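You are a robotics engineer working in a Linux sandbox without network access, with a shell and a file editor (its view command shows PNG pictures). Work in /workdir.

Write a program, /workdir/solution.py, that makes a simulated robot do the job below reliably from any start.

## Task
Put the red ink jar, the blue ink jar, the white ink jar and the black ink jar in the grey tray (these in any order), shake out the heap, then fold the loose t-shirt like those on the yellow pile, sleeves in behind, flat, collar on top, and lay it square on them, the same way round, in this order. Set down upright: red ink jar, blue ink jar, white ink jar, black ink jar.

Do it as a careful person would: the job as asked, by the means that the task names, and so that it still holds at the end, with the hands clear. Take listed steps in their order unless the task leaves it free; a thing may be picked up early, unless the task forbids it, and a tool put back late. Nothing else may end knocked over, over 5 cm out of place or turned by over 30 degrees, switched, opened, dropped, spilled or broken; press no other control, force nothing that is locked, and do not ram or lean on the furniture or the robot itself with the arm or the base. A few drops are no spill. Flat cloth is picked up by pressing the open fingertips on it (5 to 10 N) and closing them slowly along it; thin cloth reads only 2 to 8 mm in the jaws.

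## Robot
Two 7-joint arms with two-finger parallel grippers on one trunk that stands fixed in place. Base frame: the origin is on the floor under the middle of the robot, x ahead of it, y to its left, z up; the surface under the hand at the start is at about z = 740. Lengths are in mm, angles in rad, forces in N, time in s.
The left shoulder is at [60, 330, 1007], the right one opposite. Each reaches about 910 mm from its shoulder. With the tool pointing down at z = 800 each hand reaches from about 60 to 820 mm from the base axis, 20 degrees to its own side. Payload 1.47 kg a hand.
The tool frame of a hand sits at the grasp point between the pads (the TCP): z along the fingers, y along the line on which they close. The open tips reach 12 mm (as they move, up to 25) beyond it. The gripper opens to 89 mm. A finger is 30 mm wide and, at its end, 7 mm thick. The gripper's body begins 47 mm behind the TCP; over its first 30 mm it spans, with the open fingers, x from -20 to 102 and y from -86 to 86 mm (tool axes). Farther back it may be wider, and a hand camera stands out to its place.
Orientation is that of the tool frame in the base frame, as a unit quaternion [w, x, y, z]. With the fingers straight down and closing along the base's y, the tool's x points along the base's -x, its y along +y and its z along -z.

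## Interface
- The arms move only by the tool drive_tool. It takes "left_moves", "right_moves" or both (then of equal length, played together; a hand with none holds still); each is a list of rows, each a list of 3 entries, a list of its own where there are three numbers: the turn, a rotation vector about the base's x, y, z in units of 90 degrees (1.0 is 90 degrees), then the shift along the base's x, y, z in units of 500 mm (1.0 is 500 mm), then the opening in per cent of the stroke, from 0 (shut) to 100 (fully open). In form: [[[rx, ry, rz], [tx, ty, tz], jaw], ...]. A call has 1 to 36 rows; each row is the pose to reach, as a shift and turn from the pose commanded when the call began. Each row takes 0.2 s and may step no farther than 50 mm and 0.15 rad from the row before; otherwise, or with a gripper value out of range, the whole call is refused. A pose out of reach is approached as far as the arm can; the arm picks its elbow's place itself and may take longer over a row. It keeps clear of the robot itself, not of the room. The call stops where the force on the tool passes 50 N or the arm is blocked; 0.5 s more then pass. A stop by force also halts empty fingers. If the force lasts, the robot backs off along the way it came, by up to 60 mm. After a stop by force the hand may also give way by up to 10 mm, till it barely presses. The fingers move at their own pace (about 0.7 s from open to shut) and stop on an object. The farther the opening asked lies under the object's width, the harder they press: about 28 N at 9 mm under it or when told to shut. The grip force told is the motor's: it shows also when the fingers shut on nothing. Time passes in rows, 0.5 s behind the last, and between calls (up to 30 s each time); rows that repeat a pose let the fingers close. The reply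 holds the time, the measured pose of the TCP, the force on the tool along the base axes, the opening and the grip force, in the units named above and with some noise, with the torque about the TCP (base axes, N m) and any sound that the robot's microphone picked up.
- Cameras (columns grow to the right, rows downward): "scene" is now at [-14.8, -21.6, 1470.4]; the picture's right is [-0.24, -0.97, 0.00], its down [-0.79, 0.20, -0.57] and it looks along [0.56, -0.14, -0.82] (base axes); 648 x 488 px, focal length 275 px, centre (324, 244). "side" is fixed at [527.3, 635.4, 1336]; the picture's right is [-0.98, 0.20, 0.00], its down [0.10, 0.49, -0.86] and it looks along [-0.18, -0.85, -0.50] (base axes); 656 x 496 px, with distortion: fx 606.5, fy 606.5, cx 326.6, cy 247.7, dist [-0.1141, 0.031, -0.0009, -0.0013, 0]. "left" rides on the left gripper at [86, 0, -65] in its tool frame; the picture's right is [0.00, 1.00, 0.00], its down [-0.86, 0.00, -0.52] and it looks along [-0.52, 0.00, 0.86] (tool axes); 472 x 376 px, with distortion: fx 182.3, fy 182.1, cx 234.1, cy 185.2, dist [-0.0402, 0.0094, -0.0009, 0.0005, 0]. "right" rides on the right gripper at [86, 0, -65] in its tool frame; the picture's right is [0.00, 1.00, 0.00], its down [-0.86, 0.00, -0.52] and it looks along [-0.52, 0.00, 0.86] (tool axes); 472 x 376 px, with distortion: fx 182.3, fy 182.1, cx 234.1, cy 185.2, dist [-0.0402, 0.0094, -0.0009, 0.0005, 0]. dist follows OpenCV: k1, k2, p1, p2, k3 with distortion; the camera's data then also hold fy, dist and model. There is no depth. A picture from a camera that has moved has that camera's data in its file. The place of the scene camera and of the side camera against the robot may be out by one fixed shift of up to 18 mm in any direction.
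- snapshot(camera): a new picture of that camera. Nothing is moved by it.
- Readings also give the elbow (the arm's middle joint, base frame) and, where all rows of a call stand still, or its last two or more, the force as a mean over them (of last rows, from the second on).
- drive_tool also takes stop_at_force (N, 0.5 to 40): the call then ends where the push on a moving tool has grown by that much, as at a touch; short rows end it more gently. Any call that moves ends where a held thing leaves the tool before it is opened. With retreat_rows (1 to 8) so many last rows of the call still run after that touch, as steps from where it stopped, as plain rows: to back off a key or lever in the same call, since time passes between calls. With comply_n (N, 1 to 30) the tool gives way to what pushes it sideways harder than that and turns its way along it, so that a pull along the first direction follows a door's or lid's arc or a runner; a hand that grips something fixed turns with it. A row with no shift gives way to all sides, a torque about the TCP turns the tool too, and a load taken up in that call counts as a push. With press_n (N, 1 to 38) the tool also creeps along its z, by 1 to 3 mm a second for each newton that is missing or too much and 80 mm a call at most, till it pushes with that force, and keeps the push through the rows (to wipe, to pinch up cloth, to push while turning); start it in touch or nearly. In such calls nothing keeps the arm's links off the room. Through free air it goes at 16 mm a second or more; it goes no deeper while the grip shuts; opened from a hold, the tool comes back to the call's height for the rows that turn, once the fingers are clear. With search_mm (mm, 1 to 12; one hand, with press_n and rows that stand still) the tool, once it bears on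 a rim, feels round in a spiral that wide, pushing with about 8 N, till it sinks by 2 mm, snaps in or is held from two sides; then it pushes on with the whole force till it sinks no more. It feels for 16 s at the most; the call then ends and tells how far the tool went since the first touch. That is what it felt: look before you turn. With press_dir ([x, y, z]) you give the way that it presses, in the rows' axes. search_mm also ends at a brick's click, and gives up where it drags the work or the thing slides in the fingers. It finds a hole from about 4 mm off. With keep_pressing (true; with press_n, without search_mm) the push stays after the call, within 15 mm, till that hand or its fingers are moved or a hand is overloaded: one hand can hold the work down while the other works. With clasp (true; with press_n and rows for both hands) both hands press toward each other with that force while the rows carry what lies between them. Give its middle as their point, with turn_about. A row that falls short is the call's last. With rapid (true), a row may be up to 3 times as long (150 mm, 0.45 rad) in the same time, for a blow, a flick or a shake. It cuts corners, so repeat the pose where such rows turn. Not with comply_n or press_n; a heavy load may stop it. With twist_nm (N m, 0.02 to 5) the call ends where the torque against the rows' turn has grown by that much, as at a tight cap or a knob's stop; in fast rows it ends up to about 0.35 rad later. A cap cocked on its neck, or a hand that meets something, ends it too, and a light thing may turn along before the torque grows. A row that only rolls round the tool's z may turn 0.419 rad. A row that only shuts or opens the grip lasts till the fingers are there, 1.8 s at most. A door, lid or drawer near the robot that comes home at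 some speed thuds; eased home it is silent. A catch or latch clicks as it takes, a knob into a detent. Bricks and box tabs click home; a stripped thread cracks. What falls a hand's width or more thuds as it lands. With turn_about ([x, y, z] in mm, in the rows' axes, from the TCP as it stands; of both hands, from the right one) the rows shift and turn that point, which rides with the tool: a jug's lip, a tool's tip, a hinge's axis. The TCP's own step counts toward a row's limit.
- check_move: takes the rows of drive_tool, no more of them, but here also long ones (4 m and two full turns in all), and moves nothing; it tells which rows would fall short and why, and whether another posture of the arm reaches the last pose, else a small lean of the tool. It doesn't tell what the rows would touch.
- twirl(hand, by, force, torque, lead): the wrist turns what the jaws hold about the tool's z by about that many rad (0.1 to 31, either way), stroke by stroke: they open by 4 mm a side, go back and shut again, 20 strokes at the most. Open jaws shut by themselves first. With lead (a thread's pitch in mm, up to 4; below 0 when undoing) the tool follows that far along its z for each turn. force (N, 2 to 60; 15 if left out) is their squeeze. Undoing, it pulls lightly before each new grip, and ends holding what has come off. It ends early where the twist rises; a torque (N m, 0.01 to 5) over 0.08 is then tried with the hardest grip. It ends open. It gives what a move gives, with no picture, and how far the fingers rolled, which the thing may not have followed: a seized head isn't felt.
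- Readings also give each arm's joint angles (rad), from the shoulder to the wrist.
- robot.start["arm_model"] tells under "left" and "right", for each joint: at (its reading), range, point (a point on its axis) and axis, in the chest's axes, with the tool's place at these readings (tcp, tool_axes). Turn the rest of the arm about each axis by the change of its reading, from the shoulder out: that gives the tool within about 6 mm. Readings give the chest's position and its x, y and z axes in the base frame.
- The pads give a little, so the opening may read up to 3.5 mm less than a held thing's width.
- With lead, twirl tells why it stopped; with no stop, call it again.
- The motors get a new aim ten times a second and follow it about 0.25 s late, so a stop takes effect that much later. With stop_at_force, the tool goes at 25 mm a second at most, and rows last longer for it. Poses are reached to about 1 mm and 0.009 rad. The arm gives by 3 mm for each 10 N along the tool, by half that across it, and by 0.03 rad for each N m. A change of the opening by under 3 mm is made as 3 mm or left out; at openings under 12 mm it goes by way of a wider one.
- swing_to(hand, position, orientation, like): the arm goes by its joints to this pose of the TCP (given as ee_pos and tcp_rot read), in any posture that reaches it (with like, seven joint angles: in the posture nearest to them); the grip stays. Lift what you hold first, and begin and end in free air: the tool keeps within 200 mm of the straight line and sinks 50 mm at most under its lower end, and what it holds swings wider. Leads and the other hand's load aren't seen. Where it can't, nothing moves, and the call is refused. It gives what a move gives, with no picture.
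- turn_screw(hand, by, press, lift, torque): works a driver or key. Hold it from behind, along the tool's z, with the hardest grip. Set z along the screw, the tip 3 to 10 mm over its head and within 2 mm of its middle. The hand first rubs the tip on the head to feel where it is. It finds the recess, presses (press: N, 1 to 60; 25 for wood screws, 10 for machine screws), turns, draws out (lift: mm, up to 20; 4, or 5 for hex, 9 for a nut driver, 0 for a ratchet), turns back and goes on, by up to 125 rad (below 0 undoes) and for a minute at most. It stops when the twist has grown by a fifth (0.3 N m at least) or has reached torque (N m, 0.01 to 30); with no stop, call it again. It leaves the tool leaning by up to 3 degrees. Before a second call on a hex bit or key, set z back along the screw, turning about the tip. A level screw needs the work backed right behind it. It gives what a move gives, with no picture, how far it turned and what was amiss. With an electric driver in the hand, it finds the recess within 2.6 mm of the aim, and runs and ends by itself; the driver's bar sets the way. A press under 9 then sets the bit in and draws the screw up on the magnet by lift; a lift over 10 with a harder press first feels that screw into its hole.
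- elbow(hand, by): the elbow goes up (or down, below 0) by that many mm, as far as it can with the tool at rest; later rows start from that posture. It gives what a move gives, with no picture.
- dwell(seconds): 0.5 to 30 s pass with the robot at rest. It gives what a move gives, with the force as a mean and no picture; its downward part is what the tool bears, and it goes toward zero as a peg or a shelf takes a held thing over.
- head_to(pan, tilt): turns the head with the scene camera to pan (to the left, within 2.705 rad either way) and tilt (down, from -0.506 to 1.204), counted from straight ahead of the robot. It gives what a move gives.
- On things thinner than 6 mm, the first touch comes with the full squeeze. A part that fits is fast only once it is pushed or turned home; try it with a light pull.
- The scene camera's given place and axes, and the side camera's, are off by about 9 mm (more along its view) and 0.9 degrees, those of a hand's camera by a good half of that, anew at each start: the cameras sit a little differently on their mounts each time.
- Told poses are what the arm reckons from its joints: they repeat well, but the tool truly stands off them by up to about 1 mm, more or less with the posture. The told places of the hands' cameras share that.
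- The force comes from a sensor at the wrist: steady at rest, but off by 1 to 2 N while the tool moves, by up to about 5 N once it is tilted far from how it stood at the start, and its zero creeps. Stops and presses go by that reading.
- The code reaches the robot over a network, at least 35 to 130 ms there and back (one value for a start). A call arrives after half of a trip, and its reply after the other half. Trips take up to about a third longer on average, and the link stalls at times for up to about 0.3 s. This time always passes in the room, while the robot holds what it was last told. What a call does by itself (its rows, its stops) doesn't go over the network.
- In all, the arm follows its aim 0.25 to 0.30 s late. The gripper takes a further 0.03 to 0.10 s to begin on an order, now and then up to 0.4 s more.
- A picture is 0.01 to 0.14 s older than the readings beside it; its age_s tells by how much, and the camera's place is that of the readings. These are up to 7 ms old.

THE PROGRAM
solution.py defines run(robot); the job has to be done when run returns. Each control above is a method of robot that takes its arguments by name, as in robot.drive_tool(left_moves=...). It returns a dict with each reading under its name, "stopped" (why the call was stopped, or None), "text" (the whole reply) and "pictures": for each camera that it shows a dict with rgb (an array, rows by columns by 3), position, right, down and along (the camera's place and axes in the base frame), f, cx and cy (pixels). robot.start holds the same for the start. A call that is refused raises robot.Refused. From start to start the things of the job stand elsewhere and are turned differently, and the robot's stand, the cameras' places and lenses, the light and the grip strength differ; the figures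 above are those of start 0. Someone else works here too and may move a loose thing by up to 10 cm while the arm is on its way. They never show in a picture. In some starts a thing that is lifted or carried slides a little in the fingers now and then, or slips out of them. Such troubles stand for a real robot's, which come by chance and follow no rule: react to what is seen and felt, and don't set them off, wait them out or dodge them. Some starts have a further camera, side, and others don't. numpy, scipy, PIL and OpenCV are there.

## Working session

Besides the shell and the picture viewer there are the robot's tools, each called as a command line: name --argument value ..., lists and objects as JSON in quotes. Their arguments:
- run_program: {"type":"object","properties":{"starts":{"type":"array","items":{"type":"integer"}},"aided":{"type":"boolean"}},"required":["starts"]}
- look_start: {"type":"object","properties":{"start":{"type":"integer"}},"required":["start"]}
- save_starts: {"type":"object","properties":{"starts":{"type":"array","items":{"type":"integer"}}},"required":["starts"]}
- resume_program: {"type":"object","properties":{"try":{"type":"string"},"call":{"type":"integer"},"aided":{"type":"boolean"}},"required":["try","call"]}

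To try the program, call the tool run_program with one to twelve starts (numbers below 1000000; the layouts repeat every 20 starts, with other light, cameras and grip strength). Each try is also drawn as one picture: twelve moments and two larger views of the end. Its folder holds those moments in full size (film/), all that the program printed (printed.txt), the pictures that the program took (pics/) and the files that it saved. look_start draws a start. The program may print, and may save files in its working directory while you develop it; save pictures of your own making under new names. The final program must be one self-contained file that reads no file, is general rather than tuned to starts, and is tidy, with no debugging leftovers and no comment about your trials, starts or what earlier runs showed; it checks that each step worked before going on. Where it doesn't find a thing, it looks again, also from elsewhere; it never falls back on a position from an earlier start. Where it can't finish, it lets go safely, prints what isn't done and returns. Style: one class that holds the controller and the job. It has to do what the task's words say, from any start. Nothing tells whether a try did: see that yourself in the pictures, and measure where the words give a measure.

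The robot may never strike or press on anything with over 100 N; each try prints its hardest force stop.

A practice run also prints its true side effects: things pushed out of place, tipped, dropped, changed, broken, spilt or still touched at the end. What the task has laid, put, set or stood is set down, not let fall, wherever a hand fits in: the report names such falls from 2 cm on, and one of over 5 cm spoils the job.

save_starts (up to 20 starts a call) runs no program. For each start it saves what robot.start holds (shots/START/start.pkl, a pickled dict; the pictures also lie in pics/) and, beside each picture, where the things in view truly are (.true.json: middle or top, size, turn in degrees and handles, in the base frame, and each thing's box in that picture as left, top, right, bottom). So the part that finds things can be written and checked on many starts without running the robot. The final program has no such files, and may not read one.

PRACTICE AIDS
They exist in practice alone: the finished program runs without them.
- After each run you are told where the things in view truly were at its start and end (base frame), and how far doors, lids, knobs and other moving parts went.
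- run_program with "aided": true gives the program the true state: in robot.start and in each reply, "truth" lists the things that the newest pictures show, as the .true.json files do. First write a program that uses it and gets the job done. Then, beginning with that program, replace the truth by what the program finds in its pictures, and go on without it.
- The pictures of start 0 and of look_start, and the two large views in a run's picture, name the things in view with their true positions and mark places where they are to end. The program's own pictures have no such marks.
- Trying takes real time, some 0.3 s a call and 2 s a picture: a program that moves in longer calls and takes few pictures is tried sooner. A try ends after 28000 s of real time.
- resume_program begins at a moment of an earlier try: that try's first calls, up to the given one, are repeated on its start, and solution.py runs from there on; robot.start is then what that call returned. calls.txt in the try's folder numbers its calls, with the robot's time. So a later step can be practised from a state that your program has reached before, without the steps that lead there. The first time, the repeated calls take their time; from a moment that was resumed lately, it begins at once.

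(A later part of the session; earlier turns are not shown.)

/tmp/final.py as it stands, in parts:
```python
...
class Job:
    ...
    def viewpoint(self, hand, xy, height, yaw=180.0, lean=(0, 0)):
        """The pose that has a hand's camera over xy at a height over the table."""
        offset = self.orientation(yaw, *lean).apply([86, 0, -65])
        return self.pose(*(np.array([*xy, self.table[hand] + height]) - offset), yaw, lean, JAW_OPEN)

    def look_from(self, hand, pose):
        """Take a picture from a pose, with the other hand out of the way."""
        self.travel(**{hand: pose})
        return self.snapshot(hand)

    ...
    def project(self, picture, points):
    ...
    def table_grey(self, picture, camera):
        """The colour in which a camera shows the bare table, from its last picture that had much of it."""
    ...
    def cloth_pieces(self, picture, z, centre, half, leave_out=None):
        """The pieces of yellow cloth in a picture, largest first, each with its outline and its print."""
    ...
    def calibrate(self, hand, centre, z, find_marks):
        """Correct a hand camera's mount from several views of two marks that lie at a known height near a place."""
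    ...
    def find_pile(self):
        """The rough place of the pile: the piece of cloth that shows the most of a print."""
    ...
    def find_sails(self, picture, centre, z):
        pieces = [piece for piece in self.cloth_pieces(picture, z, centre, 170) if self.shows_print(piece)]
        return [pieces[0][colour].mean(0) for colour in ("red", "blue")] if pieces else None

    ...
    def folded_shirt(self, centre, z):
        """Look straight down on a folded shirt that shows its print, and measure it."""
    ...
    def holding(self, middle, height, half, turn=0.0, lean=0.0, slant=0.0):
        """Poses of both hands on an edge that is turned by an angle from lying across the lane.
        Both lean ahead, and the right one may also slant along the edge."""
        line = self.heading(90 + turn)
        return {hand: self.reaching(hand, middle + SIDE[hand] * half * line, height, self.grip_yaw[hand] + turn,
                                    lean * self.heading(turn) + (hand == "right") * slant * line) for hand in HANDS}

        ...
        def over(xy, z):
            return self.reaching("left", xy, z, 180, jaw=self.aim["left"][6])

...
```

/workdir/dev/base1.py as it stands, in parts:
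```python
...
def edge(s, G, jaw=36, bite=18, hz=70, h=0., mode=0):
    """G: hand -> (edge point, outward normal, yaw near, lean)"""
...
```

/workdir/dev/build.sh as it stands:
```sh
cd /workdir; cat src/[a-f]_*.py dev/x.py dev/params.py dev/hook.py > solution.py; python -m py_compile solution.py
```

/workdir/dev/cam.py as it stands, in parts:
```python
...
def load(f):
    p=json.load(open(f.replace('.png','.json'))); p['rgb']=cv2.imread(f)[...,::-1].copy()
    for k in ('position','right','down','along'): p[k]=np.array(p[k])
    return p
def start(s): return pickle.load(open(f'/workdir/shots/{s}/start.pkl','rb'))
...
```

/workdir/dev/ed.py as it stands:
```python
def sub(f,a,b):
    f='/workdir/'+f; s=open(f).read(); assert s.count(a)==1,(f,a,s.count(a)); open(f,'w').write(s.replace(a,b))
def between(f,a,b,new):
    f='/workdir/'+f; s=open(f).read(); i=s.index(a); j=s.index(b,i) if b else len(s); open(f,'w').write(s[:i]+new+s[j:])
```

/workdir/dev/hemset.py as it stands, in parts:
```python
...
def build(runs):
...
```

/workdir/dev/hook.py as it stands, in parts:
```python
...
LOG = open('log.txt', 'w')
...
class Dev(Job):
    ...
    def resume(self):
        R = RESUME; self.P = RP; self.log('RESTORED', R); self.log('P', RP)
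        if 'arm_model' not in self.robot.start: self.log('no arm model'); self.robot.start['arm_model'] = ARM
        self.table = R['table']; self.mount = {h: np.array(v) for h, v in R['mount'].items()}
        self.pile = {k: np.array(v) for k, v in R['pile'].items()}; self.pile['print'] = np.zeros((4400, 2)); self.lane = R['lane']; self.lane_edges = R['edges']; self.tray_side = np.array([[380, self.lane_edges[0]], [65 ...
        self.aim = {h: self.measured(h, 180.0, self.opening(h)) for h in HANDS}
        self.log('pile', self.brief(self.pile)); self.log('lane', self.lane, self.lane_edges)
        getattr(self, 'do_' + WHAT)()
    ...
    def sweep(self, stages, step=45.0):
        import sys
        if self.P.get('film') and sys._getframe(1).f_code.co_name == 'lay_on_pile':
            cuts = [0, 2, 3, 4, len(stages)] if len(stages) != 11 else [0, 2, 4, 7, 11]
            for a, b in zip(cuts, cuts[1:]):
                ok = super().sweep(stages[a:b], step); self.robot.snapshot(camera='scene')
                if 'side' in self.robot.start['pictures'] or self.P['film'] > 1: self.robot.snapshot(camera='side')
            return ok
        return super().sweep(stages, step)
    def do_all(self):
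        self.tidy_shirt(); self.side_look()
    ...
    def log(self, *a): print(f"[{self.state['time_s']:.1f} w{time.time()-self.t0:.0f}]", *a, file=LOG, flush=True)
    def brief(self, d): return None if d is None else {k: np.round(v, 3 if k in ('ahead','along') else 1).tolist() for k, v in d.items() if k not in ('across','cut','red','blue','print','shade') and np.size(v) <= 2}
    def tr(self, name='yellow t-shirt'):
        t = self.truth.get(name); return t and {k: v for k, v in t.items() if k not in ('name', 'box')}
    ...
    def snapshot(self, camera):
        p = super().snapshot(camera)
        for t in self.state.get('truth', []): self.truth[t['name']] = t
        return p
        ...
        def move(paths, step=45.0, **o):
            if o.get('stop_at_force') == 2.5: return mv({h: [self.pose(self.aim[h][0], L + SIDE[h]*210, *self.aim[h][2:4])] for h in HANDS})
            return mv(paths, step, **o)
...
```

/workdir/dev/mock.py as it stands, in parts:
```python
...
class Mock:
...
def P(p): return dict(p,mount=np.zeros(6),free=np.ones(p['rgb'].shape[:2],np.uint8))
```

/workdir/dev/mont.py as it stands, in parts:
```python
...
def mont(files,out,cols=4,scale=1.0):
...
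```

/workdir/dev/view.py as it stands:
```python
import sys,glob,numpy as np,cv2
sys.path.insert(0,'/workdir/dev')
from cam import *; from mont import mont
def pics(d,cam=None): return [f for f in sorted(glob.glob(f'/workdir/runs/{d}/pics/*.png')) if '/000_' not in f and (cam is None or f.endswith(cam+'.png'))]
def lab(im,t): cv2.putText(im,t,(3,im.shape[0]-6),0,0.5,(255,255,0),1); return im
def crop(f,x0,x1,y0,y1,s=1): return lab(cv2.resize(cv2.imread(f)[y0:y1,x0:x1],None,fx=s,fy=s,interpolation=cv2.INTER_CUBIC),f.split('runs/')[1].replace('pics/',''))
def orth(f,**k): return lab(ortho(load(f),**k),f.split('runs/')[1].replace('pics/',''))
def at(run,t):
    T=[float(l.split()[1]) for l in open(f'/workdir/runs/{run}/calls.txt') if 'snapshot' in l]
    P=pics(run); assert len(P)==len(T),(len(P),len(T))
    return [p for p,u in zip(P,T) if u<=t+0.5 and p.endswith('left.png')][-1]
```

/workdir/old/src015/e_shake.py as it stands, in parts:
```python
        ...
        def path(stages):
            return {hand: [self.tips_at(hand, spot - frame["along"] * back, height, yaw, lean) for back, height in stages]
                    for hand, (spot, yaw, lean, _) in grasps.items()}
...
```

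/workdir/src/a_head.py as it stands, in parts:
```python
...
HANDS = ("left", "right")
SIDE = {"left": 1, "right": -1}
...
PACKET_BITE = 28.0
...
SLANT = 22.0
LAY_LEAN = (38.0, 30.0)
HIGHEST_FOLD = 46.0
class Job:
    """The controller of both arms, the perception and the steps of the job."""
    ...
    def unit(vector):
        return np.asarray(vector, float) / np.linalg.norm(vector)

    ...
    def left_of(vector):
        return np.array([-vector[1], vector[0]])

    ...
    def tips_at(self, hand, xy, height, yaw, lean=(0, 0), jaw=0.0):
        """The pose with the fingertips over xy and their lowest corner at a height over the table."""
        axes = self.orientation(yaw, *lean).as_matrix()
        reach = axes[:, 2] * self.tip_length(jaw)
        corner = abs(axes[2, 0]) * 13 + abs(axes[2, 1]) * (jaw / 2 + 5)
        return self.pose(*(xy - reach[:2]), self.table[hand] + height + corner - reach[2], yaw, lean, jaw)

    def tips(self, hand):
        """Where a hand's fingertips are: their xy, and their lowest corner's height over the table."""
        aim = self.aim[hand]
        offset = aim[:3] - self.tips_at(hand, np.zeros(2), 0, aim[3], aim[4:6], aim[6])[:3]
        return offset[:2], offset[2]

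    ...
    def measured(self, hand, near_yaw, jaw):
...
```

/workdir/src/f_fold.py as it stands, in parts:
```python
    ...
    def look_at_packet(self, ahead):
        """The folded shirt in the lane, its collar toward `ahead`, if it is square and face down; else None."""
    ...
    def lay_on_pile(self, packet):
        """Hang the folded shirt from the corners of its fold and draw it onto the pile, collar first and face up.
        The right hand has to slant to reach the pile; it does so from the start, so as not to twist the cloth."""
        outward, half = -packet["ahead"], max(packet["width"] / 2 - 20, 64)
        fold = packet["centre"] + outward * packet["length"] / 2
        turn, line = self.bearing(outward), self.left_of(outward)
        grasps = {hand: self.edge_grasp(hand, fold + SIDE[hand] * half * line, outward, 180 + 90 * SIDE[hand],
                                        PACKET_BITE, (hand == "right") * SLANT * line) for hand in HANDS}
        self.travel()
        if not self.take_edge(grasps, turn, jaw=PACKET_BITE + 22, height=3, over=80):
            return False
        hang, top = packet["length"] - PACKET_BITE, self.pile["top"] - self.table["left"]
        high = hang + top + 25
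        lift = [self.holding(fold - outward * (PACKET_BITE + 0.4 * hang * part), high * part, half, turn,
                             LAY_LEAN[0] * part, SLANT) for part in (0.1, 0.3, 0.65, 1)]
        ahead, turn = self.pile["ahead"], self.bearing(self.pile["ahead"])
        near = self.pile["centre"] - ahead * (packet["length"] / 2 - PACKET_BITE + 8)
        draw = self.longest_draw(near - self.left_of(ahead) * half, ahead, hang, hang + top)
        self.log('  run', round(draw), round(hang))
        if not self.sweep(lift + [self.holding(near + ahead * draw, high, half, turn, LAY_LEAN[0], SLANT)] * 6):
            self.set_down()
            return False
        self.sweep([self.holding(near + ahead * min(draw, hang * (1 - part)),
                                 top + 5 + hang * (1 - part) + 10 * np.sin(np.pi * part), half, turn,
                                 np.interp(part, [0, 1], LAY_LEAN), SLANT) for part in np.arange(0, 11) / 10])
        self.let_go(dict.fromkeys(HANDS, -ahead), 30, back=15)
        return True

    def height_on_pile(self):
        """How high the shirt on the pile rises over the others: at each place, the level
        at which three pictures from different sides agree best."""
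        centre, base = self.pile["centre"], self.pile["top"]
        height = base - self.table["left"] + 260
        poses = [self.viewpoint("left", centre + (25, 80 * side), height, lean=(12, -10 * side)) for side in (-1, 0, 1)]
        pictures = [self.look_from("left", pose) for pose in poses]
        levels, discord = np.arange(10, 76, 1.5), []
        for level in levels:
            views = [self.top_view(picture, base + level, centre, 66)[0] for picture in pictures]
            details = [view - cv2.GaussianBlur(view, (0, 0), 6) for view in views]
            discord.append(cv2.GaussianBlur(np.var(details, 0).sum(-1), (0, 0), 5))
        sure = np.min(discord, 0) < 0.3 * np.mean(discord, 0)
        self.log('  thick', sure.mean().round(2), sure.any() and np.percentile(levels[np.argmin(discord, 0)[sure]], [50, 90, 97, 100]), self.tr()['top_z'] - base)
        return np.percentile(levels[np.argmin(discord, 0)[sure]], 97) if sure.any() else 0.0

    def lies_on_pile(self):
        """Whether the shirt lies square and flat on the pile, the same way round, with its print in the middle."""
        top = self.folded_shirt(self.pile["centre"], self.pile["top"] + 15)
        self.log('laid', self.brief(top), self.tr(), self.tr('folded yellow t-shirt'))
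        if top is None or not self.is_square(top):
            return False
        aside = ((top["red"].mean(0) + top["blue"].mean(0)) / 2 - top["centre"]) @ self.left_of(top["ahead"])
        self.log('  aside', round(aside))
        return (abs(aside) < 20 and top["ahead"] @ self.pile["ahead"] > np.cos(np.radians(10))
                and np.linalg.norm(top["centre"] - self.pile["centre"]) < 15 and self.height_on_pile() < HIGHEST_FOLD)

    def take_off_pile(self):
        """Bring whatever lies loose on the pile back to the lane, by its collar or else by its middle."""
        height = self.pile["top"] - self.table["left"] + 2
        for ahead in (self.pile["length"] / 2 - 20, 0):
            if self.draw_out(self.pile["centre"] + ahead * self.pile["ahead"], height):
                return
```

```bash
cd /workdir; cat > /tmp/v.py <<'E'
import sys,re; sys.path.insert(0,'/workdir/dev')
from view import *
S=pics('021_start62','scene')[-8:]; D=pics('021_start62','side')[-8:]
print(S,D)
ims=[crop(f,110,380,110,380,1.4) for f in S]+[lab(cv2.resize(cv2.imread(f),(378,286)),f[-12:]) for f in D]
mont(ims,'/tmp/a.png',4)
E
python /tmp/v.py; grep "lay_on_pile\|run " runs/021_start62/log.txt | cut -c1-220; grep "lay_on_pile\|run " runs/023_start62/log.txt | cut -c1-220; tail -32 runs/024_start120/calls.txt | tr '\n' ';'
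```

```text
['/workdir/runs/021_start62/pics/266_scene.png', '/workdir/runs/021_start62/pics/269_scene.png', '/workdir/runs/021_start62/pics/272_scene.png', '/workdir/runs/021_start62/pics/275_scene.png', '/workdir/runs/021_start62/pics/278_scene.png', '/workdir/runs/021_start62/pics/281_scene.png', '/workdir/runs/021_start62/pics/284_scene.png', '/workdir/runs/021_start62/pics/287_scene.png'] ['/workdir/runs/021_start62/pics/267_side.png', '/workdir/runs/021_start62/pics/270_side.png', '/workdir/runs/021_start62/pics/273_side.png', '/workdir/runs/021_start62/pics/276_side.png', '/workdir/runs/021_start62/pics/279_side.png', '/workdir/runs/021_start62/pics/282_side.png', '/workdir/runs/021_start62/pics/285_side.png', '/workdir/runs/021_start62/pics/288_side.png']
[347.4 w262]   run 160 175
[349.5 w302]     lay_on_pile<put_on_pile ok | L [476, 121, 838, 273, 7, 0] F[-0.1, -0.6, -0.3] o8.5 g12.9 E[142, 296, 1291] | R [483, -26, 840, 93, 5, 22] F[0.0, 0.5, -0.1] o6.8 g27.8 E[165, -282, 1281]  
[350.9 w331]     lay_on_pile<put_on_pile ok | L [448, 120, 922, 273, 14, 1] F[0.2, -0.6, -0.5] o8.5 g12.6 E[56, 318, 1304] | R [455, -27, 924, 93, 13, 23] F[-0.2, 0.5, -0.2] o6.8 g27.9 E[82, -306, 1303]  
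[352.2 w359]     lay_on_pile<put_on_pile ok | L [420, 118, 1006, 273, 22, 1] F[0.4, -0.2, -0.7] o8.5 g12.3 E[-18, 341, 1294] | R [428, -28, 1008, 93, 21, 23] F[-0.1, 0.5, -0.3] o6.4 g27.7 E[4, -331, 1299]  
[355.8 w421]     lay_on_pile<put_on_pile ok | L [583, 469, 1005, 268, 22, -1] F[0.1, -1.1, 0.0] o8.5 g12.4 E[101, 346, 1301] | R [575, 320, 1008, 88, 28, 27] F[0.0, 0.5, -0.2] o6.4 g28.3 E[239, -131, 1138]  
[357.0 w447]     lay_on_pile<put_on_pile ok | L [580, 468, 970, 268, 22, -1] F[0.2, -0.6, -0.3] o8.5 g12.1 E[109, 345, 1300] | R [573, 320, 974, 88, 27, 26] F[-0.1, 0.6, 0.4] o6.4 g27.7 E[241, -129, 1131]  
[358.2 w474]     lay_on_pile<put_on_pile ok | L [545, 471, 941, 268, 23, -1] F[0.7, -0.8, -0.5] o8.5 g12.8 E[87, 349, 1303] | R [539, 323, 944, 88, 24, 21] F[0.0, 0.5, 0.0] o6.4 g27.7 E[231, -122, 1134]  
[359.7 w505]     lay_on_pile<put_on_pile ok | L [492, 472, 890, 268, 24, -1] F[0.2, -0.6, 0.0] o8.5 g12.1 E[67, 353, 1304] | R [486, 325, 893, 88, 24, 21] F[-0.2, 0.4, 0.5] o6.4 g28.0 E[216, -127, 1159]  
[361.3 w546]     lay_on_pile<put_on_pile ok | L [423, 476, 812, 268, 25, -1] F[1.5, -0.7, 4.7] o8.8 g14.1 E[82, 366, 1302] | R [417, 329, 817, 88, 26, 21] F[0.5, 0.8, 3.5] o6.8 g28.0 E[148, -90, 1159]  
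[363.7 w583]     let_go<lay_on_pile ok | L [392, 476, 882, 268, 25, -1] F[0.2, 0.0, -0.4] o29.6 g0.1 E[-26, 326, 1292] | R [385, 329, 883, 88, 26, 21] F[-0.3, 0.2, 0.2] o29.6 g0.1 E[99, -100, 1192]  
[338.5 w185]   run 182 182
[343.6 w267]     lay_on_pile<put_on_pile ok | L [594, 468, 1010, 268, 38, -1] F[0.0, -0.9, 0.3] o6.4 g27.6 E[68, 392, 1298] | R [588, 321, 1013, 88, 41, 23] F[0.0, 1.0, -0.2] o6.8 g27.7 E[178, -84, 1127]  
[346.5 w313]     lay_on_pile<put_on_pile ok | L [417, 475, 813, 268, 31, -1] F[0.7, -1.7, 7.6] o6.8 g27.7 E[44, 430, 1287] | R [411, 328, 815, 88, 31, 21] F[0.8, 0.9, 3.1] o7.2 g28.1 E[74, -61, 1134]  
[348.1 w328]     let_go<lay_on_pile ok | L [386, 476, 882, 268, 30, -1] F[0.5, -0.2, -0.3] o29.6 g0.0 E[-68, 372, 1272] | R [380, 329, 886, 88, 31, 21] F[0.0, 0.2, 0.5] o30.0 g0.2 E[46, -82, 1171]  
204 316.4 s drive_tool;205 317.4 s drive_tool;206 321.5 s swing_to;207 325.1 s swing_to;208 326.8 s drive_tool;209 326.8 s snapshot;210 329.0 s swing_to;211 330.0 s drive_tool;212 330.1 s snapshot;213 331.3 s swing_to;214 332.3 s drive_tool;215 334.4 s drive_tool;216 336.3 s drive_tool;217 342.3 s drive_tool;218 345.1 s drive_tool;219 346.6 s drive_tool;220 347.4 s drive_tool;221 351.1 s swing_to;222 354.2 s swing_to;223 355.6 s drive_tool;224 355.7 s snapshot;225 357.1 s swing_to;226 358.1 s drive_tool;227 358.2 s snapshot;228 359.5 s swing_to;229 360.5 s drive_tool;230 360.6 s snapshot;231 361.9 s swing_to;232 362.9 s drive_tool;233 363.0 s snapshot;234 364.7 s swing_to;235 365.7 s drive_tool;
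```

View /tmp/a.png

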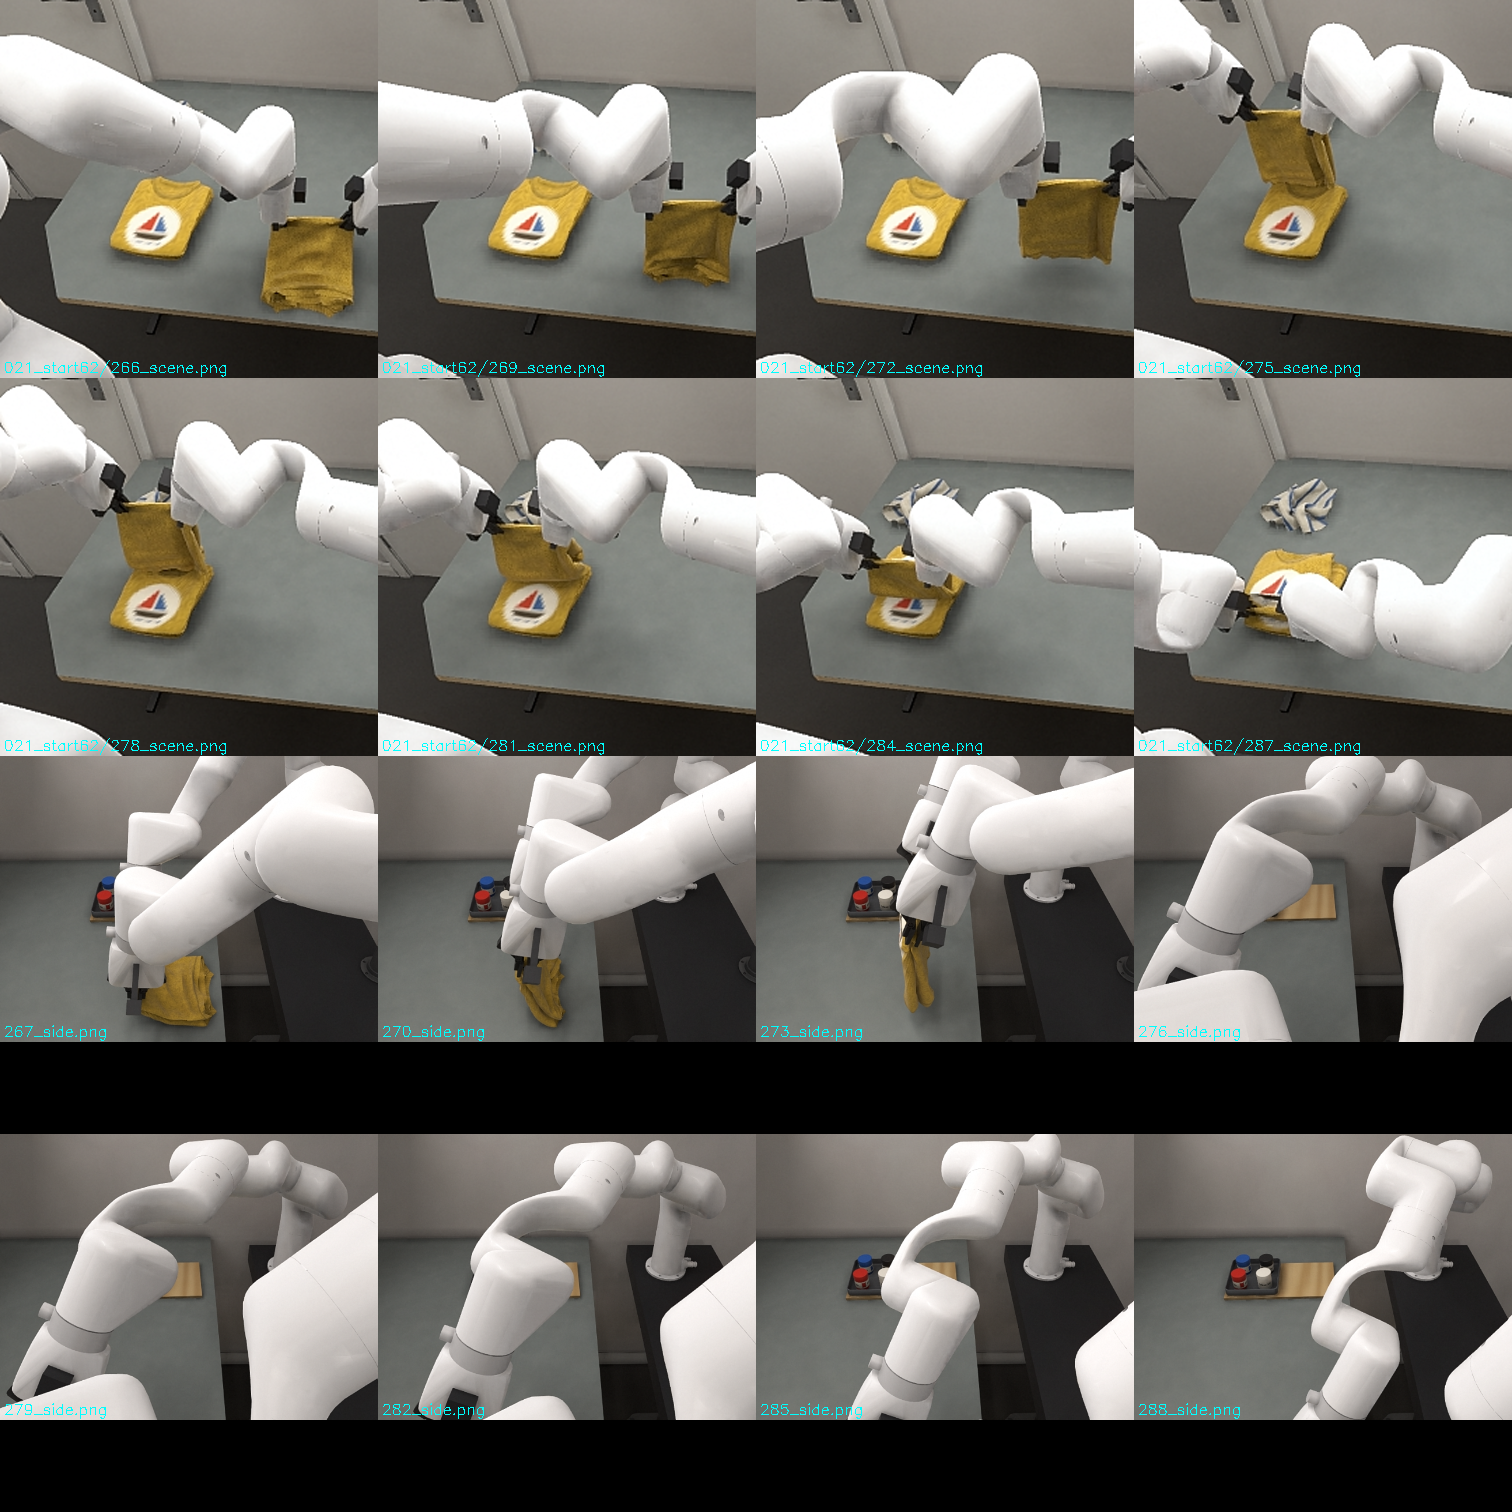

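```bash
cd /workdir; ls runs/021_start62/pics | grep -i true | head -3; cat > /tmp/v.py <<'E'
import sys,re; sys.path.insert(0,'/workdir/dev')
from view import *
ims=[]
for f,box,c in (('272_scene',(240,370,210,340),(429,45)),('273_side',(210,350,250,490),(429,120)),('275_scene',(160,290,160,290),(592,395)),('278_scene',(160,290,170,300),(590,395))):
    F=f'/workdir/runs/021_start62/pics/{f}.png'; p=load(F); s=520/(box[3]-box[2])
    im=crop(F,*box,s)
    for z in (740,760,780,800,820,980):
        for dy in ((-85,85) if 'scene' in f else (0,)):
            u=(project(p,[c[0],c[1]+dy,z])-[box[0],box[2]])*s
            cv2.drawMarker(im,tuple(int(v) for v in u),(255,0,255),cv2.MARKER_CROSS,7,1); cv2.putText(im,str(z),(int(u[0])+6,int(u[1])+4),0,0.35,(255,0,255),1)
    ims.append(im)
mont(ims,'/tmp/a.png',4)
E
python /tmp/v.py
```

```text
(no output)
```

View /tmp/a.png

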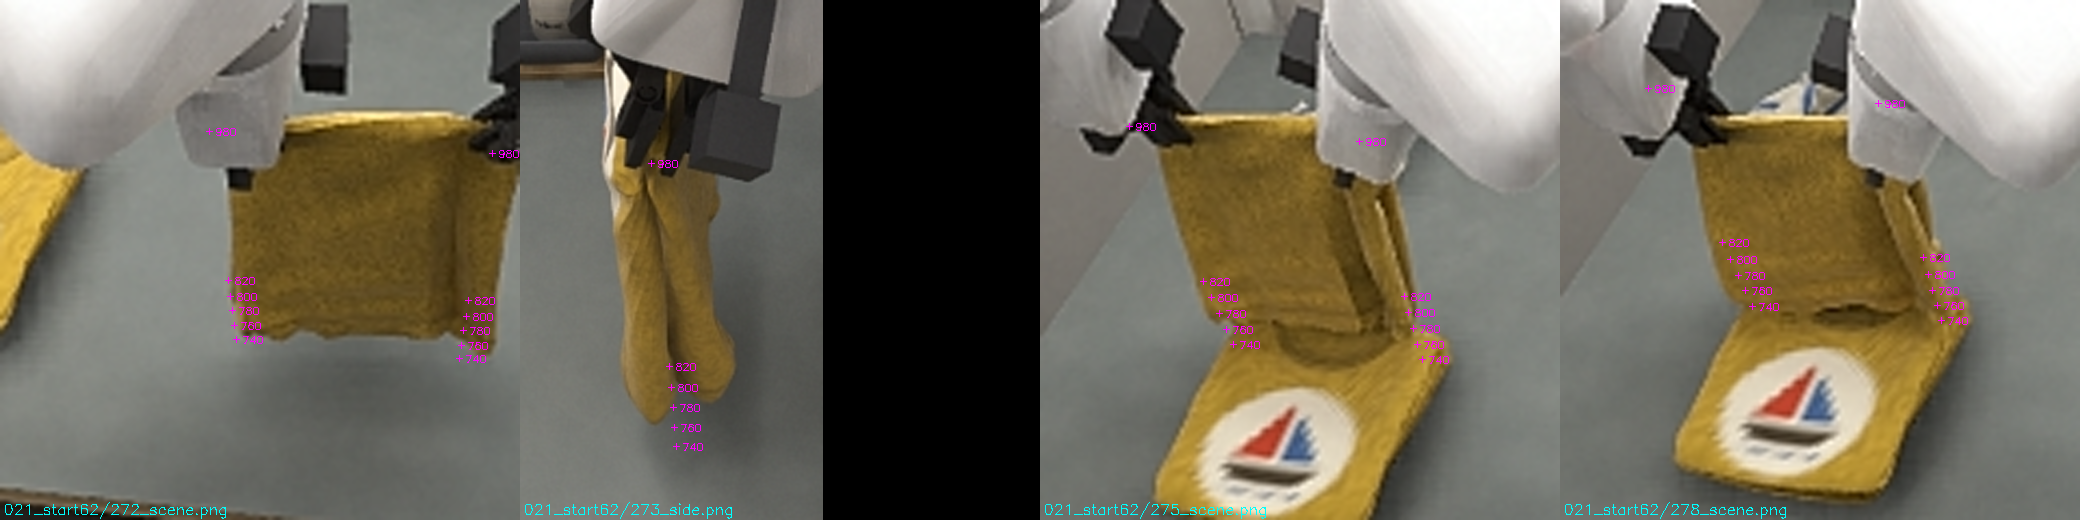

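```bash
cd /workdir; echo "PARAMS = {}" > dev/params.py; sh dev/build.sh; cat > dev/t_over.py <<'E'
import sys,pickle,re,ast,time; sys.path.insert(0,'/workdir/dev')
from mock import *
def job(r):
    J=solution.Job(Mock(0)); J.log=lambda *a:None; J.P={}; J.table=dict(left=739.8,right=739.8)
    L=pics(r,'left')
    def prep(f):
        p=P(load(f)); p['mount']=J.mount['left']; p['grey']=J.table_grey(p,'left'); return p
    prep(L[0]); Q=L[1:]
    J.look_from=lambda *a: prep(Q.pop(0))
    c=J.find_pile(); J.calibrate('left',c,780,lambda p:J.find_sails(p,c,780)); J.pile=J.folded_shirt(c,772); J.pile['top']=780
    return J,L,Q,prep
if __name__=='__main__':
  for r in sys.argv[1:]:
    J,L,Q,prep=job(r)
    Q[:]=L[-5:]; J.pile.update(J.folded_shirt(J.pile['centre'],772)); top=J.folded_shirt(J.pile['centre'],795)
    c,a=J.pile['centre'],J.pile['ahead']; s=J.left_of(a); out=[]
    for side,f in ((-1,L[-3]),(1,L[-1])):
        p=prep(f)
        for z in (780,):
            o=J.cloth_pieces(p,z,c,200)[0]['outline']
            out.append(f"cam {(p['position'][:2]-c)@s:4.0f} out {((o-c)@s*side).max()-J.pile['width']/2:5.1f} own {((o-top['centre'])@J.left_of(top['ahead'])*side).max()-top['width']/2:5.1f}")
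    o=top['outline']-c
    print(r,f"pile {J.pile['width']:.0f}x{J.pile['length']:.0f} top {top['width']:.0f}x{top['length']:.0f} |",' | '.join(out),f"| far {(o@a).max()-J.pile['length']/2:.0f} near {-(o@a).min()-J.pile['length']/2:.0f}",'aside',round(((top["red"].mean(0)+top["blue"].mean(0))/2-top["centre"])@s),flush=True)
E
(python dev/t_over.py 024_start12{0,1,2,3,4,5} & python dev/t_over.py 024_start1{26,27,28,29,30,31}; wait) 2>&1 | sort
```

```text
024_start120 pile 178x211 top 184x224 | cam  -82 out   1.9 own   6.4 | cam   70 out  26.3 own  15.6 | far 16 near 4 aside -5
024_start121 pile 178x211 top 185x215 | cam  -82 out  10.9 own   8.5 | cam   58 out  13.0 own   7.9 | far 6 near 6 aside -11
024_start122 pile 176x210 top 185x215 | cam  -79 out  10.1 own   2.1 | cam   81 out   7.2 own   6.1 | far 9 near 3 aside -7
024_start123 pile 176x211 top 188x218 | cam  -83 out   7.7 own   2.2 | cam   73 out  16.8 own  10.3 | far 13 near 0 aside -3
024_start124 pile 178x211 top 177x220 | cam  -75 out   4.6 own   3.3 | cam   83 out   4.5 own   6.3 | far 7 near 7 aside 0
024_start125 pile 176x211 top 175x224 | cam  -78 out   1.9 own  10.0 | cam   81 out   9.0 own   2.2 | far 15 near 4 aside 0
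024_start126 pile 176x211 top 199x219 | cam  -75 out   8.2 own   5.1 | cam   83 out  32.0 own  14.5 | far 11 near 6 aside -10
024_start127 pile 176x211 top 180x222 | cam  -83 out   7.1 own   5.1 | cam   69 out   4.3 own   3.1 | far 8 near 10 aside 4
024_start128 pile 178x213 top 188x216 | cam  -81 out  13.7 own   5.1 | cam   78 out   8.0 own   6.4 | far 6 near 1 aside -10
024_start129 pile 177x212 top 179x223 | cam  -81 out  10.6 own   6.8 | cam   78 out   2.3 own   4.6 | far 8 near 5 aside 6
024_start130 pile 177x212 top 178x225 | cam  -83 out   5.8 own   6.5 | cam   75 out   9.6 own   7.2 | far 12 near 5 aside -2
024_start131 pile 177x211 top 173x228 | cam  -78 out   4.5 own   1.1 | cam   81 out   4.0 own  10.5 | far 18 near 6 aside 1
```

```bash
cd /workdir; python - <<'E'
import sys; sys.path.insert(0,'dev')
from ed import *
F='src/f_fold.py'
between(F,'    def height_on_pile(','        levels, discord','''    def pile_views(self):
        """Pictures from above the pile's right edge, its middle and its left edge."""
        height, aside = self.pile["top"] - self.table["left"] + 260, 85 * self.left_of(self.pile["ahead"])
        return [self.look_from("left", self.viewpoint("left", self.pile["centre"] + [25, 0] + side * aside, height,
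                                                      lean=(12, -10 * side))) for side in (-1, 0, 1)]

    def overhang(self, pictures):
        """How far cloth sticks out or hangs down beyond the sides of the pile."""
        centre, aside = self.pile["centre"], self.left_of(self.pile["ahead"])
        right, _, left = ((self.cloth_pieces(picture, self.pile["top"], centre, 200)[0]["outline"] - centre) @ aside
                          for picture in pictures)
        self.log('  overhang', round(-right.min() - self.pile["width"] / 2), round(left.max() - self.pile["width"] / 2))
        return max(-right.min(), left.max()) - self.pile["width"] / 2

    def height_on_pile(self, pictures):
        """How high the shirt on the pile rises over the others: at each place, the level
        at which pictures from different sides agree best."""
        centre, base = self.pile["centre"], self.pile["top"]
''')
between(F,'''        return (abs(aside) < 20''','    def take_off_pile','''        if (abs(aside) > 20 or top["ahead"] @ self.pile["ahead"] < np.cos(np.radians(10))
                or np.linalg.norm(top["centre"] - self.pile["centre"]) > 15):
            return False
        pictures = self.pile_views()
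        return self.overhang(pictures) < 20 and self.height_on_pile(pictures) < HIGHEST_FOLD

''')
sub(F,"high = hang + top + 25","high = hang + top + self.P.get('high', 25)")
sub(F,'''        if not self.sweep(lift + [self.holding(near + ahead * draw, high, half, turn, LAY_LEAN[0], SLANT)] * 6):
''','''        over = self.holding(near + ahead * draw, high, half, turn, LAY_LEAN[0], SLANT)
        rows = self.P.get('ease', 0)
        carry = [{hand: lift[-1][hand] + (over[hand] - lift[-1][hand]) * np.sin(np.pi / 2 * row / rows) ** 2
                  for hand in HANDS} for row in range(1, rows + 1)]
        if not self.sweep(lift + carry + [over] * self.P.get('wait', 6)):
''')
sub('dev/hook.py','''    def do_all(self):''','''    def do_lay(self):
        (l, _), (r, _) = map(self.tips, HANDS); line = self.unit(l - r); out = -self.left_of(line)
        for h in HANDS: self.aim[h] = self.measured(h, 180 + 90 * SIDE[h], 0); self.aim[h][2] -= 0.3 * self.state[h + '_ft_force'][2]
        packet = dict(ahead=-out, length=self.P['L'], width=np.linalg.norm(l - r) + 40, centre=(l + r) / 2 + out * (PACKET_BITE - self.P['L'] / 2))
        self.log('packet', self.brief(packet))
        travel = self.travel
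        def take(grasps, turn, **o):
            self.grip_yaw = {h: g[1] - turn for h, g in grasps.items()}; self.travel = travel; return True
        self.travel = lambda **k: True; self.take_edge = take
        self.lay_on_pile(packet); self.log('RESULT', self.lies_on_pile())
    def peek(self, what):
        self.snapshot('scene'); self.log('PEEK', what, [self.tips(h)[0].round().tolist() + [round(self.tips(h)[1])] for h in HANDS], self.tr())
        try: self.robot.snapshot(camera='side')
        except Exception: pass
    def do_all(self):''')
sub('dev/hook.py','''        return super().sweep(stages, step)
''','''        if self.P.get('peek') and sys._getframe(1).f_code.co_name == 'lay_on_pile':
            self.nsweep = getattr(self, 'nsweep', 0) + 1
            cuts = [0] + self.P['peek'][self.nsweep - 1] + [len(stages)]
            for a, b in zip(cuts, cuts[1:]):
                ok = super().sweep(stages[a:b], step); self.peek((self.nsweep, b))
            return ok
        return super().sweep(stages, step)
''')
E
cat > dev/res2.py <<'E'
import sys; sys.path.insert(0,'/workdir/dev')
import pickle,os,numpy as np
def write(run,**P):
    f=f'/tmp/{run}.pkl'
    if not os.path.exists(f):
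        from t_over import job
        J,L,Q,prep=job(run); Q[:]=L[-6:-5]; J.lane=60; J.look_from=lambda *a: prep(L[-6]); pk=J.look_at_packet(np.array([-1.,0]))
        J.look_from=lambda *a: prep(L[-5]); J.pile.update(J.folded_shirt(J.pile['centre'],772))
        R=dict(table=J.table,mount=dict(right=[0]*6,left=J.mount['left'].tolist()),pile={k:np.asarray(J.pile[k]).tolist() for k in ('centre','ahead','width','length','top')},lane=60.,edges=(-190,310))
        pickle.dump((R,float(pk['length'])),open(f,'wb'))
    R,Ln=pickle.load(open(f,'rb')); P['L']=Ln; print(R,P)
    A=pickle.load(open('/workdir/shots/0/start.pkl','rb'))['arm_model']
    A={h:{k:np.asarray(v).tolist() for k,v in d.items() if not isinstance(v,str)} for h,d in A.items() if h in('left','right')}
    open('/workdir/dev/params.py','w').write(f"\nPARAMS = {{}}\nRESUME = {R!r}\nWHAT = 'lay'\nRP = {P!r}\nARM = {A!r}\n")
    os.system('sh /workdir/dev/build.sh')
E
sed -i 's/J.P={}; J.table/J.P={}; J.brief=J.tr=lambda *a:None; J.table/' dev/t_over.py; sh dev/build.sh; python -c "
import sys; sys.path.insert(0,'/workdir/dev')
import res2; res2.write('024_start120',peek=[[],[]])"
cat > /tmp/t.py <<'E'
import sys; sys.path.insert(0,'/workdir/dev')
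from mock import *
M=Mock(0); J=solution.Dev(M); J.P={}
J.move({'left':[J.tips_at('left',np.array([510,120.]),3,272)],'right':[J.tips_at('right',np.array([512,-20.]),3,92,(0,22))]})
M.start=dict(M.st); J=solution.Dev(M); J.lies_on_pile=lambda:0; J.resume(); solution.LOG.flush(); print(open('/tmp/mock/log.txt').read()[-1500:])
E
python /tmp/t.py 2>&1 | cut -c1-260 | tail -12; sed -n 212,218p runs/024_start120/calls.txt
```

```text
{'table': {'left': 739.8, 'right': 739.8}, 'mount': {'right': [0, 0, 0, 0, 0, 0], 'left': [3.155995816153449, 0.21933142214266976, -7.822301165772824, 0.5985013248341637, 0.20015979108688658, 0.10386604329118736]}, 'pile': {'centre': [508.847902383353, 425.74837956157216], 'ahead': [0.9605686362577798, 0.2780429733653941], 'width': 177.60329952161925, 'length': 211.4787219792591, 'top': 780}, 'lane': 60.0, 'edges': (-190, 310)} {'peek': [[], []], 'L': 216.26557839047513}
[8.6 w0] P {'peek': [[], []], 'L': 216.26557839047513}
[8.6 w0] pile {'centre': [508.8, 425.7], 'ahead': [0.961, 0.278], 'width': 177.6, 'length': 211.5, 'top': 780}
[8.6 w0] lane 60.0 (-190, 310)
[8.6 w0] packet {'ahead': [-1.0, -0.014], 'length': 216.3, 'width': 180.0, 'centre': [430.9, 48.9]}
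[8.6 w0]   run 173 188
[14.0 w0]     lay_on_pile<do_lay ok | L [556, 512, 1016, 286, 37, 11] F[0.0, 0.0, 0.0] o3.0 g0.1 E[138, 278, 1289] | R [596, 366, 1016, 106, 40, 44] F[0.0, 0.0, 0.0] o3.0 g0.2 E[17, -177, 1259]  
[14.0 w0] PEEK (1, 10) [[571.0, 517.0, 253], [610.0, 382.0, 253]] None
[17.0 w0]     lay_on_pile<do_lay ok | L [393, 465, 809, 286, 29, 8] F[0.0, 0.0, 0.0] o3.0 g0.1 E[138, 278, 1289] | R [434, 322, 812, 106, 23, 29] F[0.0, 0.0, 0.0] o3.0 g0.2 E[17, -177, 1259]  
[17.0 w0] PEEK (2, 11) [[405.0, 468.0, 45], [444.0, 334.0, 45]] None
[18.4 w0]     let_go<lay_on_pile ok | L [364, 457, 882, 286, 29, 8] F[0.0, 0.0, 0.0] o30.000000000000004 g0.1 E[138, 278, 1289] | R [405, 314, 885, 106, 23, 29] F[0.0, 0.0, 0.0] o30.000000000000004 g0.2 E[17, -177, 1259]  
[18.4 w0] RESULT 0

212 330.1 s snapshot
213 331.3 s swing_to
214 332.3 s drive_tool
215 334.4 s drive_tool
216 336.3 s drive_tool
217 342.3 s drive_tool
218 345.1 s drive_tool
```

```bash
cd /workdir; python -c "
import sys; sys.path.insert(0,'/workdir/dev')
import res2; res2.write('024_start120',peek=[[4],[]])" >/dev/null
```

```text
(no output)
```

resume_program --try "024_start120" --call 216 --aided true

```text
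start 120: the program ran to its end; ended at 366 s after 24 calls; force stops 0; side effects: none; picture: runs/025_start120/film.png
truly, at the start (base frame, mm): red ink jar middle [425.0, -236.0, 774.0], turned -179.0 degrees; jar tray top [556.0, -274.0, 753.0], turned -89.0 degrees; blue ink jar middle [426.0, -316.0, 774.0], turned -139.0 degrees; white ink jar middle [353.0, -237.0, 774.0], turned -99.0 degrees; black ink jar middle [354.0, -317.0, 774.0], turned -59.0 degrees; yellow t-shirt middle [539.0, 93.0, 772.0], its own corners (two of the hem, then the upper outer ends) [[460.0, 89.0, 741.0], [532.0, 97.0, 741.0], [588.0, -5.0, 741.0], [484.0, 170.0, 741.0]], the middle of its top edge [623.0, 71.0, 745.0], 21% lying open; jar board middle [476.0, -275.0, 744.0], turned -89.0 degrees; grey tray middle [556.0, -274.0, 761.0], turned -89.0 degrees
truly, at the end (base frame, mm): red ink jar middle [589.0, -243.0, 778.0], turned -180.0 degrees; jar tray top [556.0, -274.0, 753.0], turned -89.0 degrees; blue ink jar middle [593.0, -311.0, 778.0], turned -139.0 degrees; white ink jar middle [522.0, -242.0, 778.0], turned -99.0 degrees; black ink jar middle [523.0, -315.0, 778.0], turned -59.0 degrees; yellow t-shirt middle [509.0, 432.0, 796.0], its own corners (two of the hem, then the upper outer ends) [[536.0, 545.0, 742.0], [581.0, 399.0, 790.0], [552.0, 383.0, 807.0], [524.0, 472.0, 801.0]], the middle of its top edge [612.0, 444.0, 783.0], 29% lying open; folded yellow t-shirt middle [509.0, 425.0, 771.0], turned -74.0 degrees; folded yellow t-shirt middle [518.0, 437.0, 750.0], turned -77.0 degrees; jar board middle [476.0, -275.0, 744.0], turned -89.0 degrees; grey tray middle [556.0, -274.0, 761.0], turned -89.0 degrees; striped hand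 towel middle [823.0, 512.0, 757.0], its own corners [[772.0, 412.0, 743.0], [753.0, 554.0, 741.0], [864.0, 548.0, 791.0], [892.0, 472.0, 741.0]], 36% lying open
```

```bash
cd /workdir; grep -v "swing ok\|RESTORED" runs/025_start120/log.txt | cut -c1-480; cat > /tmp/v.py <<'E'
import sys,re; sys.path.insert(0,'/workdir/dev')
from view import *
S=pics(sys.argv[1],'scene')[-3:]; D=pics(sys.argv[1],'side')
ims=[crop(S[0],230,390,190,350,3),crop(S[1],130,290,140,300,3)]+[crop(f,130,450,176,496,1.5) for f in D[:2]]
mont(ims,'/tmp/a.png',2)
E
python /tmp/v.py 025_start120
```

```text
[337.6 w0] P 4 {}
[337.6 w0] P {'peek': [[4], []], 'L': 216.26557839047513}
[337.6 w0] pile {'centre': [508.8, 425.7], 'ahead': [0.961, 0.278], 'width': 177.6, 'length': 211.5, 'top': 780}
[337.6 w0] lane 60.0 (-190, 310)
[337.6 w0] packet {'ahead': [-1.0, -0.029], 'length': 216.3, 'width': 171.3, 'centre': [427.5, 62.8]}
[337.6 w0]   run 168 188
[340.2 w36]     lay_on_pile<do_lay ok | L [411, 129, 1013, 272, 37, 1] F[-1.7, -0.9, -0.2] o3.2 g28.0 E[-68, 356, 1275] | R [417, -12, 1017, 92, 37, 23] F[2.5, -0.6, -0.9] o6.5 g27.6 E[-25, -328, 1292]  
[340.2 w38] PEEK (1, 4) [[430.0, 129.0, 253], [434.0, -3.0, 253]] {'centre': [435.0, 67.0, 901.0], 'corners': [[387.0, -19.0, 847.0], [459.0, -21.0, 796.0], [470.0, 150.0, 785.0], [405.0, 164.0, 814.0]], 'top_z': 1016.0, 'own_corners': [[434.0, 158.0, 803.0], [429.0, 24.0, 830.0], [439.0, 4.0, 900.0], [432.0, 111.0, 877.0]], 'lies_open': 0.1, 'neck': [462.0, 52.0, 777.0]}
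[344.6 w84]     lay_on_pile<do_lay ok | L [549, 508, 1013, 286, 36, 11] F[-1.4, -1.2, 0.1] o3.2 g28.2 E[35, 366, 1301] | R [588, 369, 1015, 106, 39, 42] F[3.2, 0.3, -0.6] o6.5 g27.8 E[205, -92, 1111]  
[344.6 w86] PEEK (1, 10) [[568.0, 511.0, 253], [604.0, 385.0, 253]] {'centre': [590.0, 453.0, 904.0], 'corners': [[535.0, 536.0, 815.0], [564.0, 356.0, 851.0], [644.0, 370.0, 793.0], [598.0, 549.0, 804.0]], 'top_z': 1018.0, 'own_corners': [[562.0, 548.0, 803.0], [594.0, 406.0, 834.0], [610.0, 390.0, 898.0], [572.0, 497.0, 872.0]], 'lies_open': 0.11, 'neck': [613.0, 439.0, 785.0]}
[347.8 w131]     lay_on_pile<do_lay ok | L [393, 462, 811, 286, 29, 9] F[1.3, -1.5, 8.7] o3.5 g28.3 E[79, 345, 1304] | R [433, 325, 815, 106, 23, 30] F[3.6, 0.8, 3.7] o6.8 g27.9 E[124, -77, 1150]  
[347.8 w133] PEEK (2, 11) [[406.0, 464.0, 45], [442.0, 338.0, 45]] {'centre': [508.0, 432.0, 796.0], 'corners': [[396.0, 479.0, 796.0], [442.0, 314.0, 796.0], [647.0, 380.0, 782.0], [576.0, 558.0, 770.0]], 'top_z': 819.0, 'own_corners': [[536.0, 545.0, 742.0], [580.0, 399.0, 791.0], [550.0, 382.0, 807.0], [522.0, 472.0, 800.0]], 'lies_open': 0.28, 'neck': [612.0, 444.0, 783.0]}
[349.5 w156]     let_go<lay_on_pile ok | L [362, 453, 879, 286, 28, 9] F[-1.2, 0.2, 0.0] o29.5 g0.2 E[-90, 327, 1264] | R [402, 316, 883, 106, 23, 29] F[2.5, 0.0, -0.2] o29.5 g0.0 E[93, -102, 1196]  
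[358.6 w169] laid {'area': 38902.5, 'centre': [509.1, 435.9], 'ahead': [0.959, 0.282], 'width': 190.8, 'length': 219.5} {'centre': [509.0, 432.0, 796.0], 'corners': [[392.0, 476.0, 791.0], [431.0, 316.0, 790.0], [647.0, 379.0, 779.0], [577.0, 557.0, 768.0]], 'top_z': 819.0, 'own_corners': [[536.0, 545.0, 742.0], [581.0, 399.0, 790.0], [552.0, 383.0, 807.0], [524.0, 472.0, 801.0]], 'lies_open': 0.29, 'neck': [612.0, 444.0, 783.0]} {'centre': [518.0, 437.0, 750.0], 'size': [189
[358.6 w169]   misfit 10 191 220
[358.6 w169]   aside -6
[366.3 w183]   overhang 2 31
[366.3 w183] RESULT False
```

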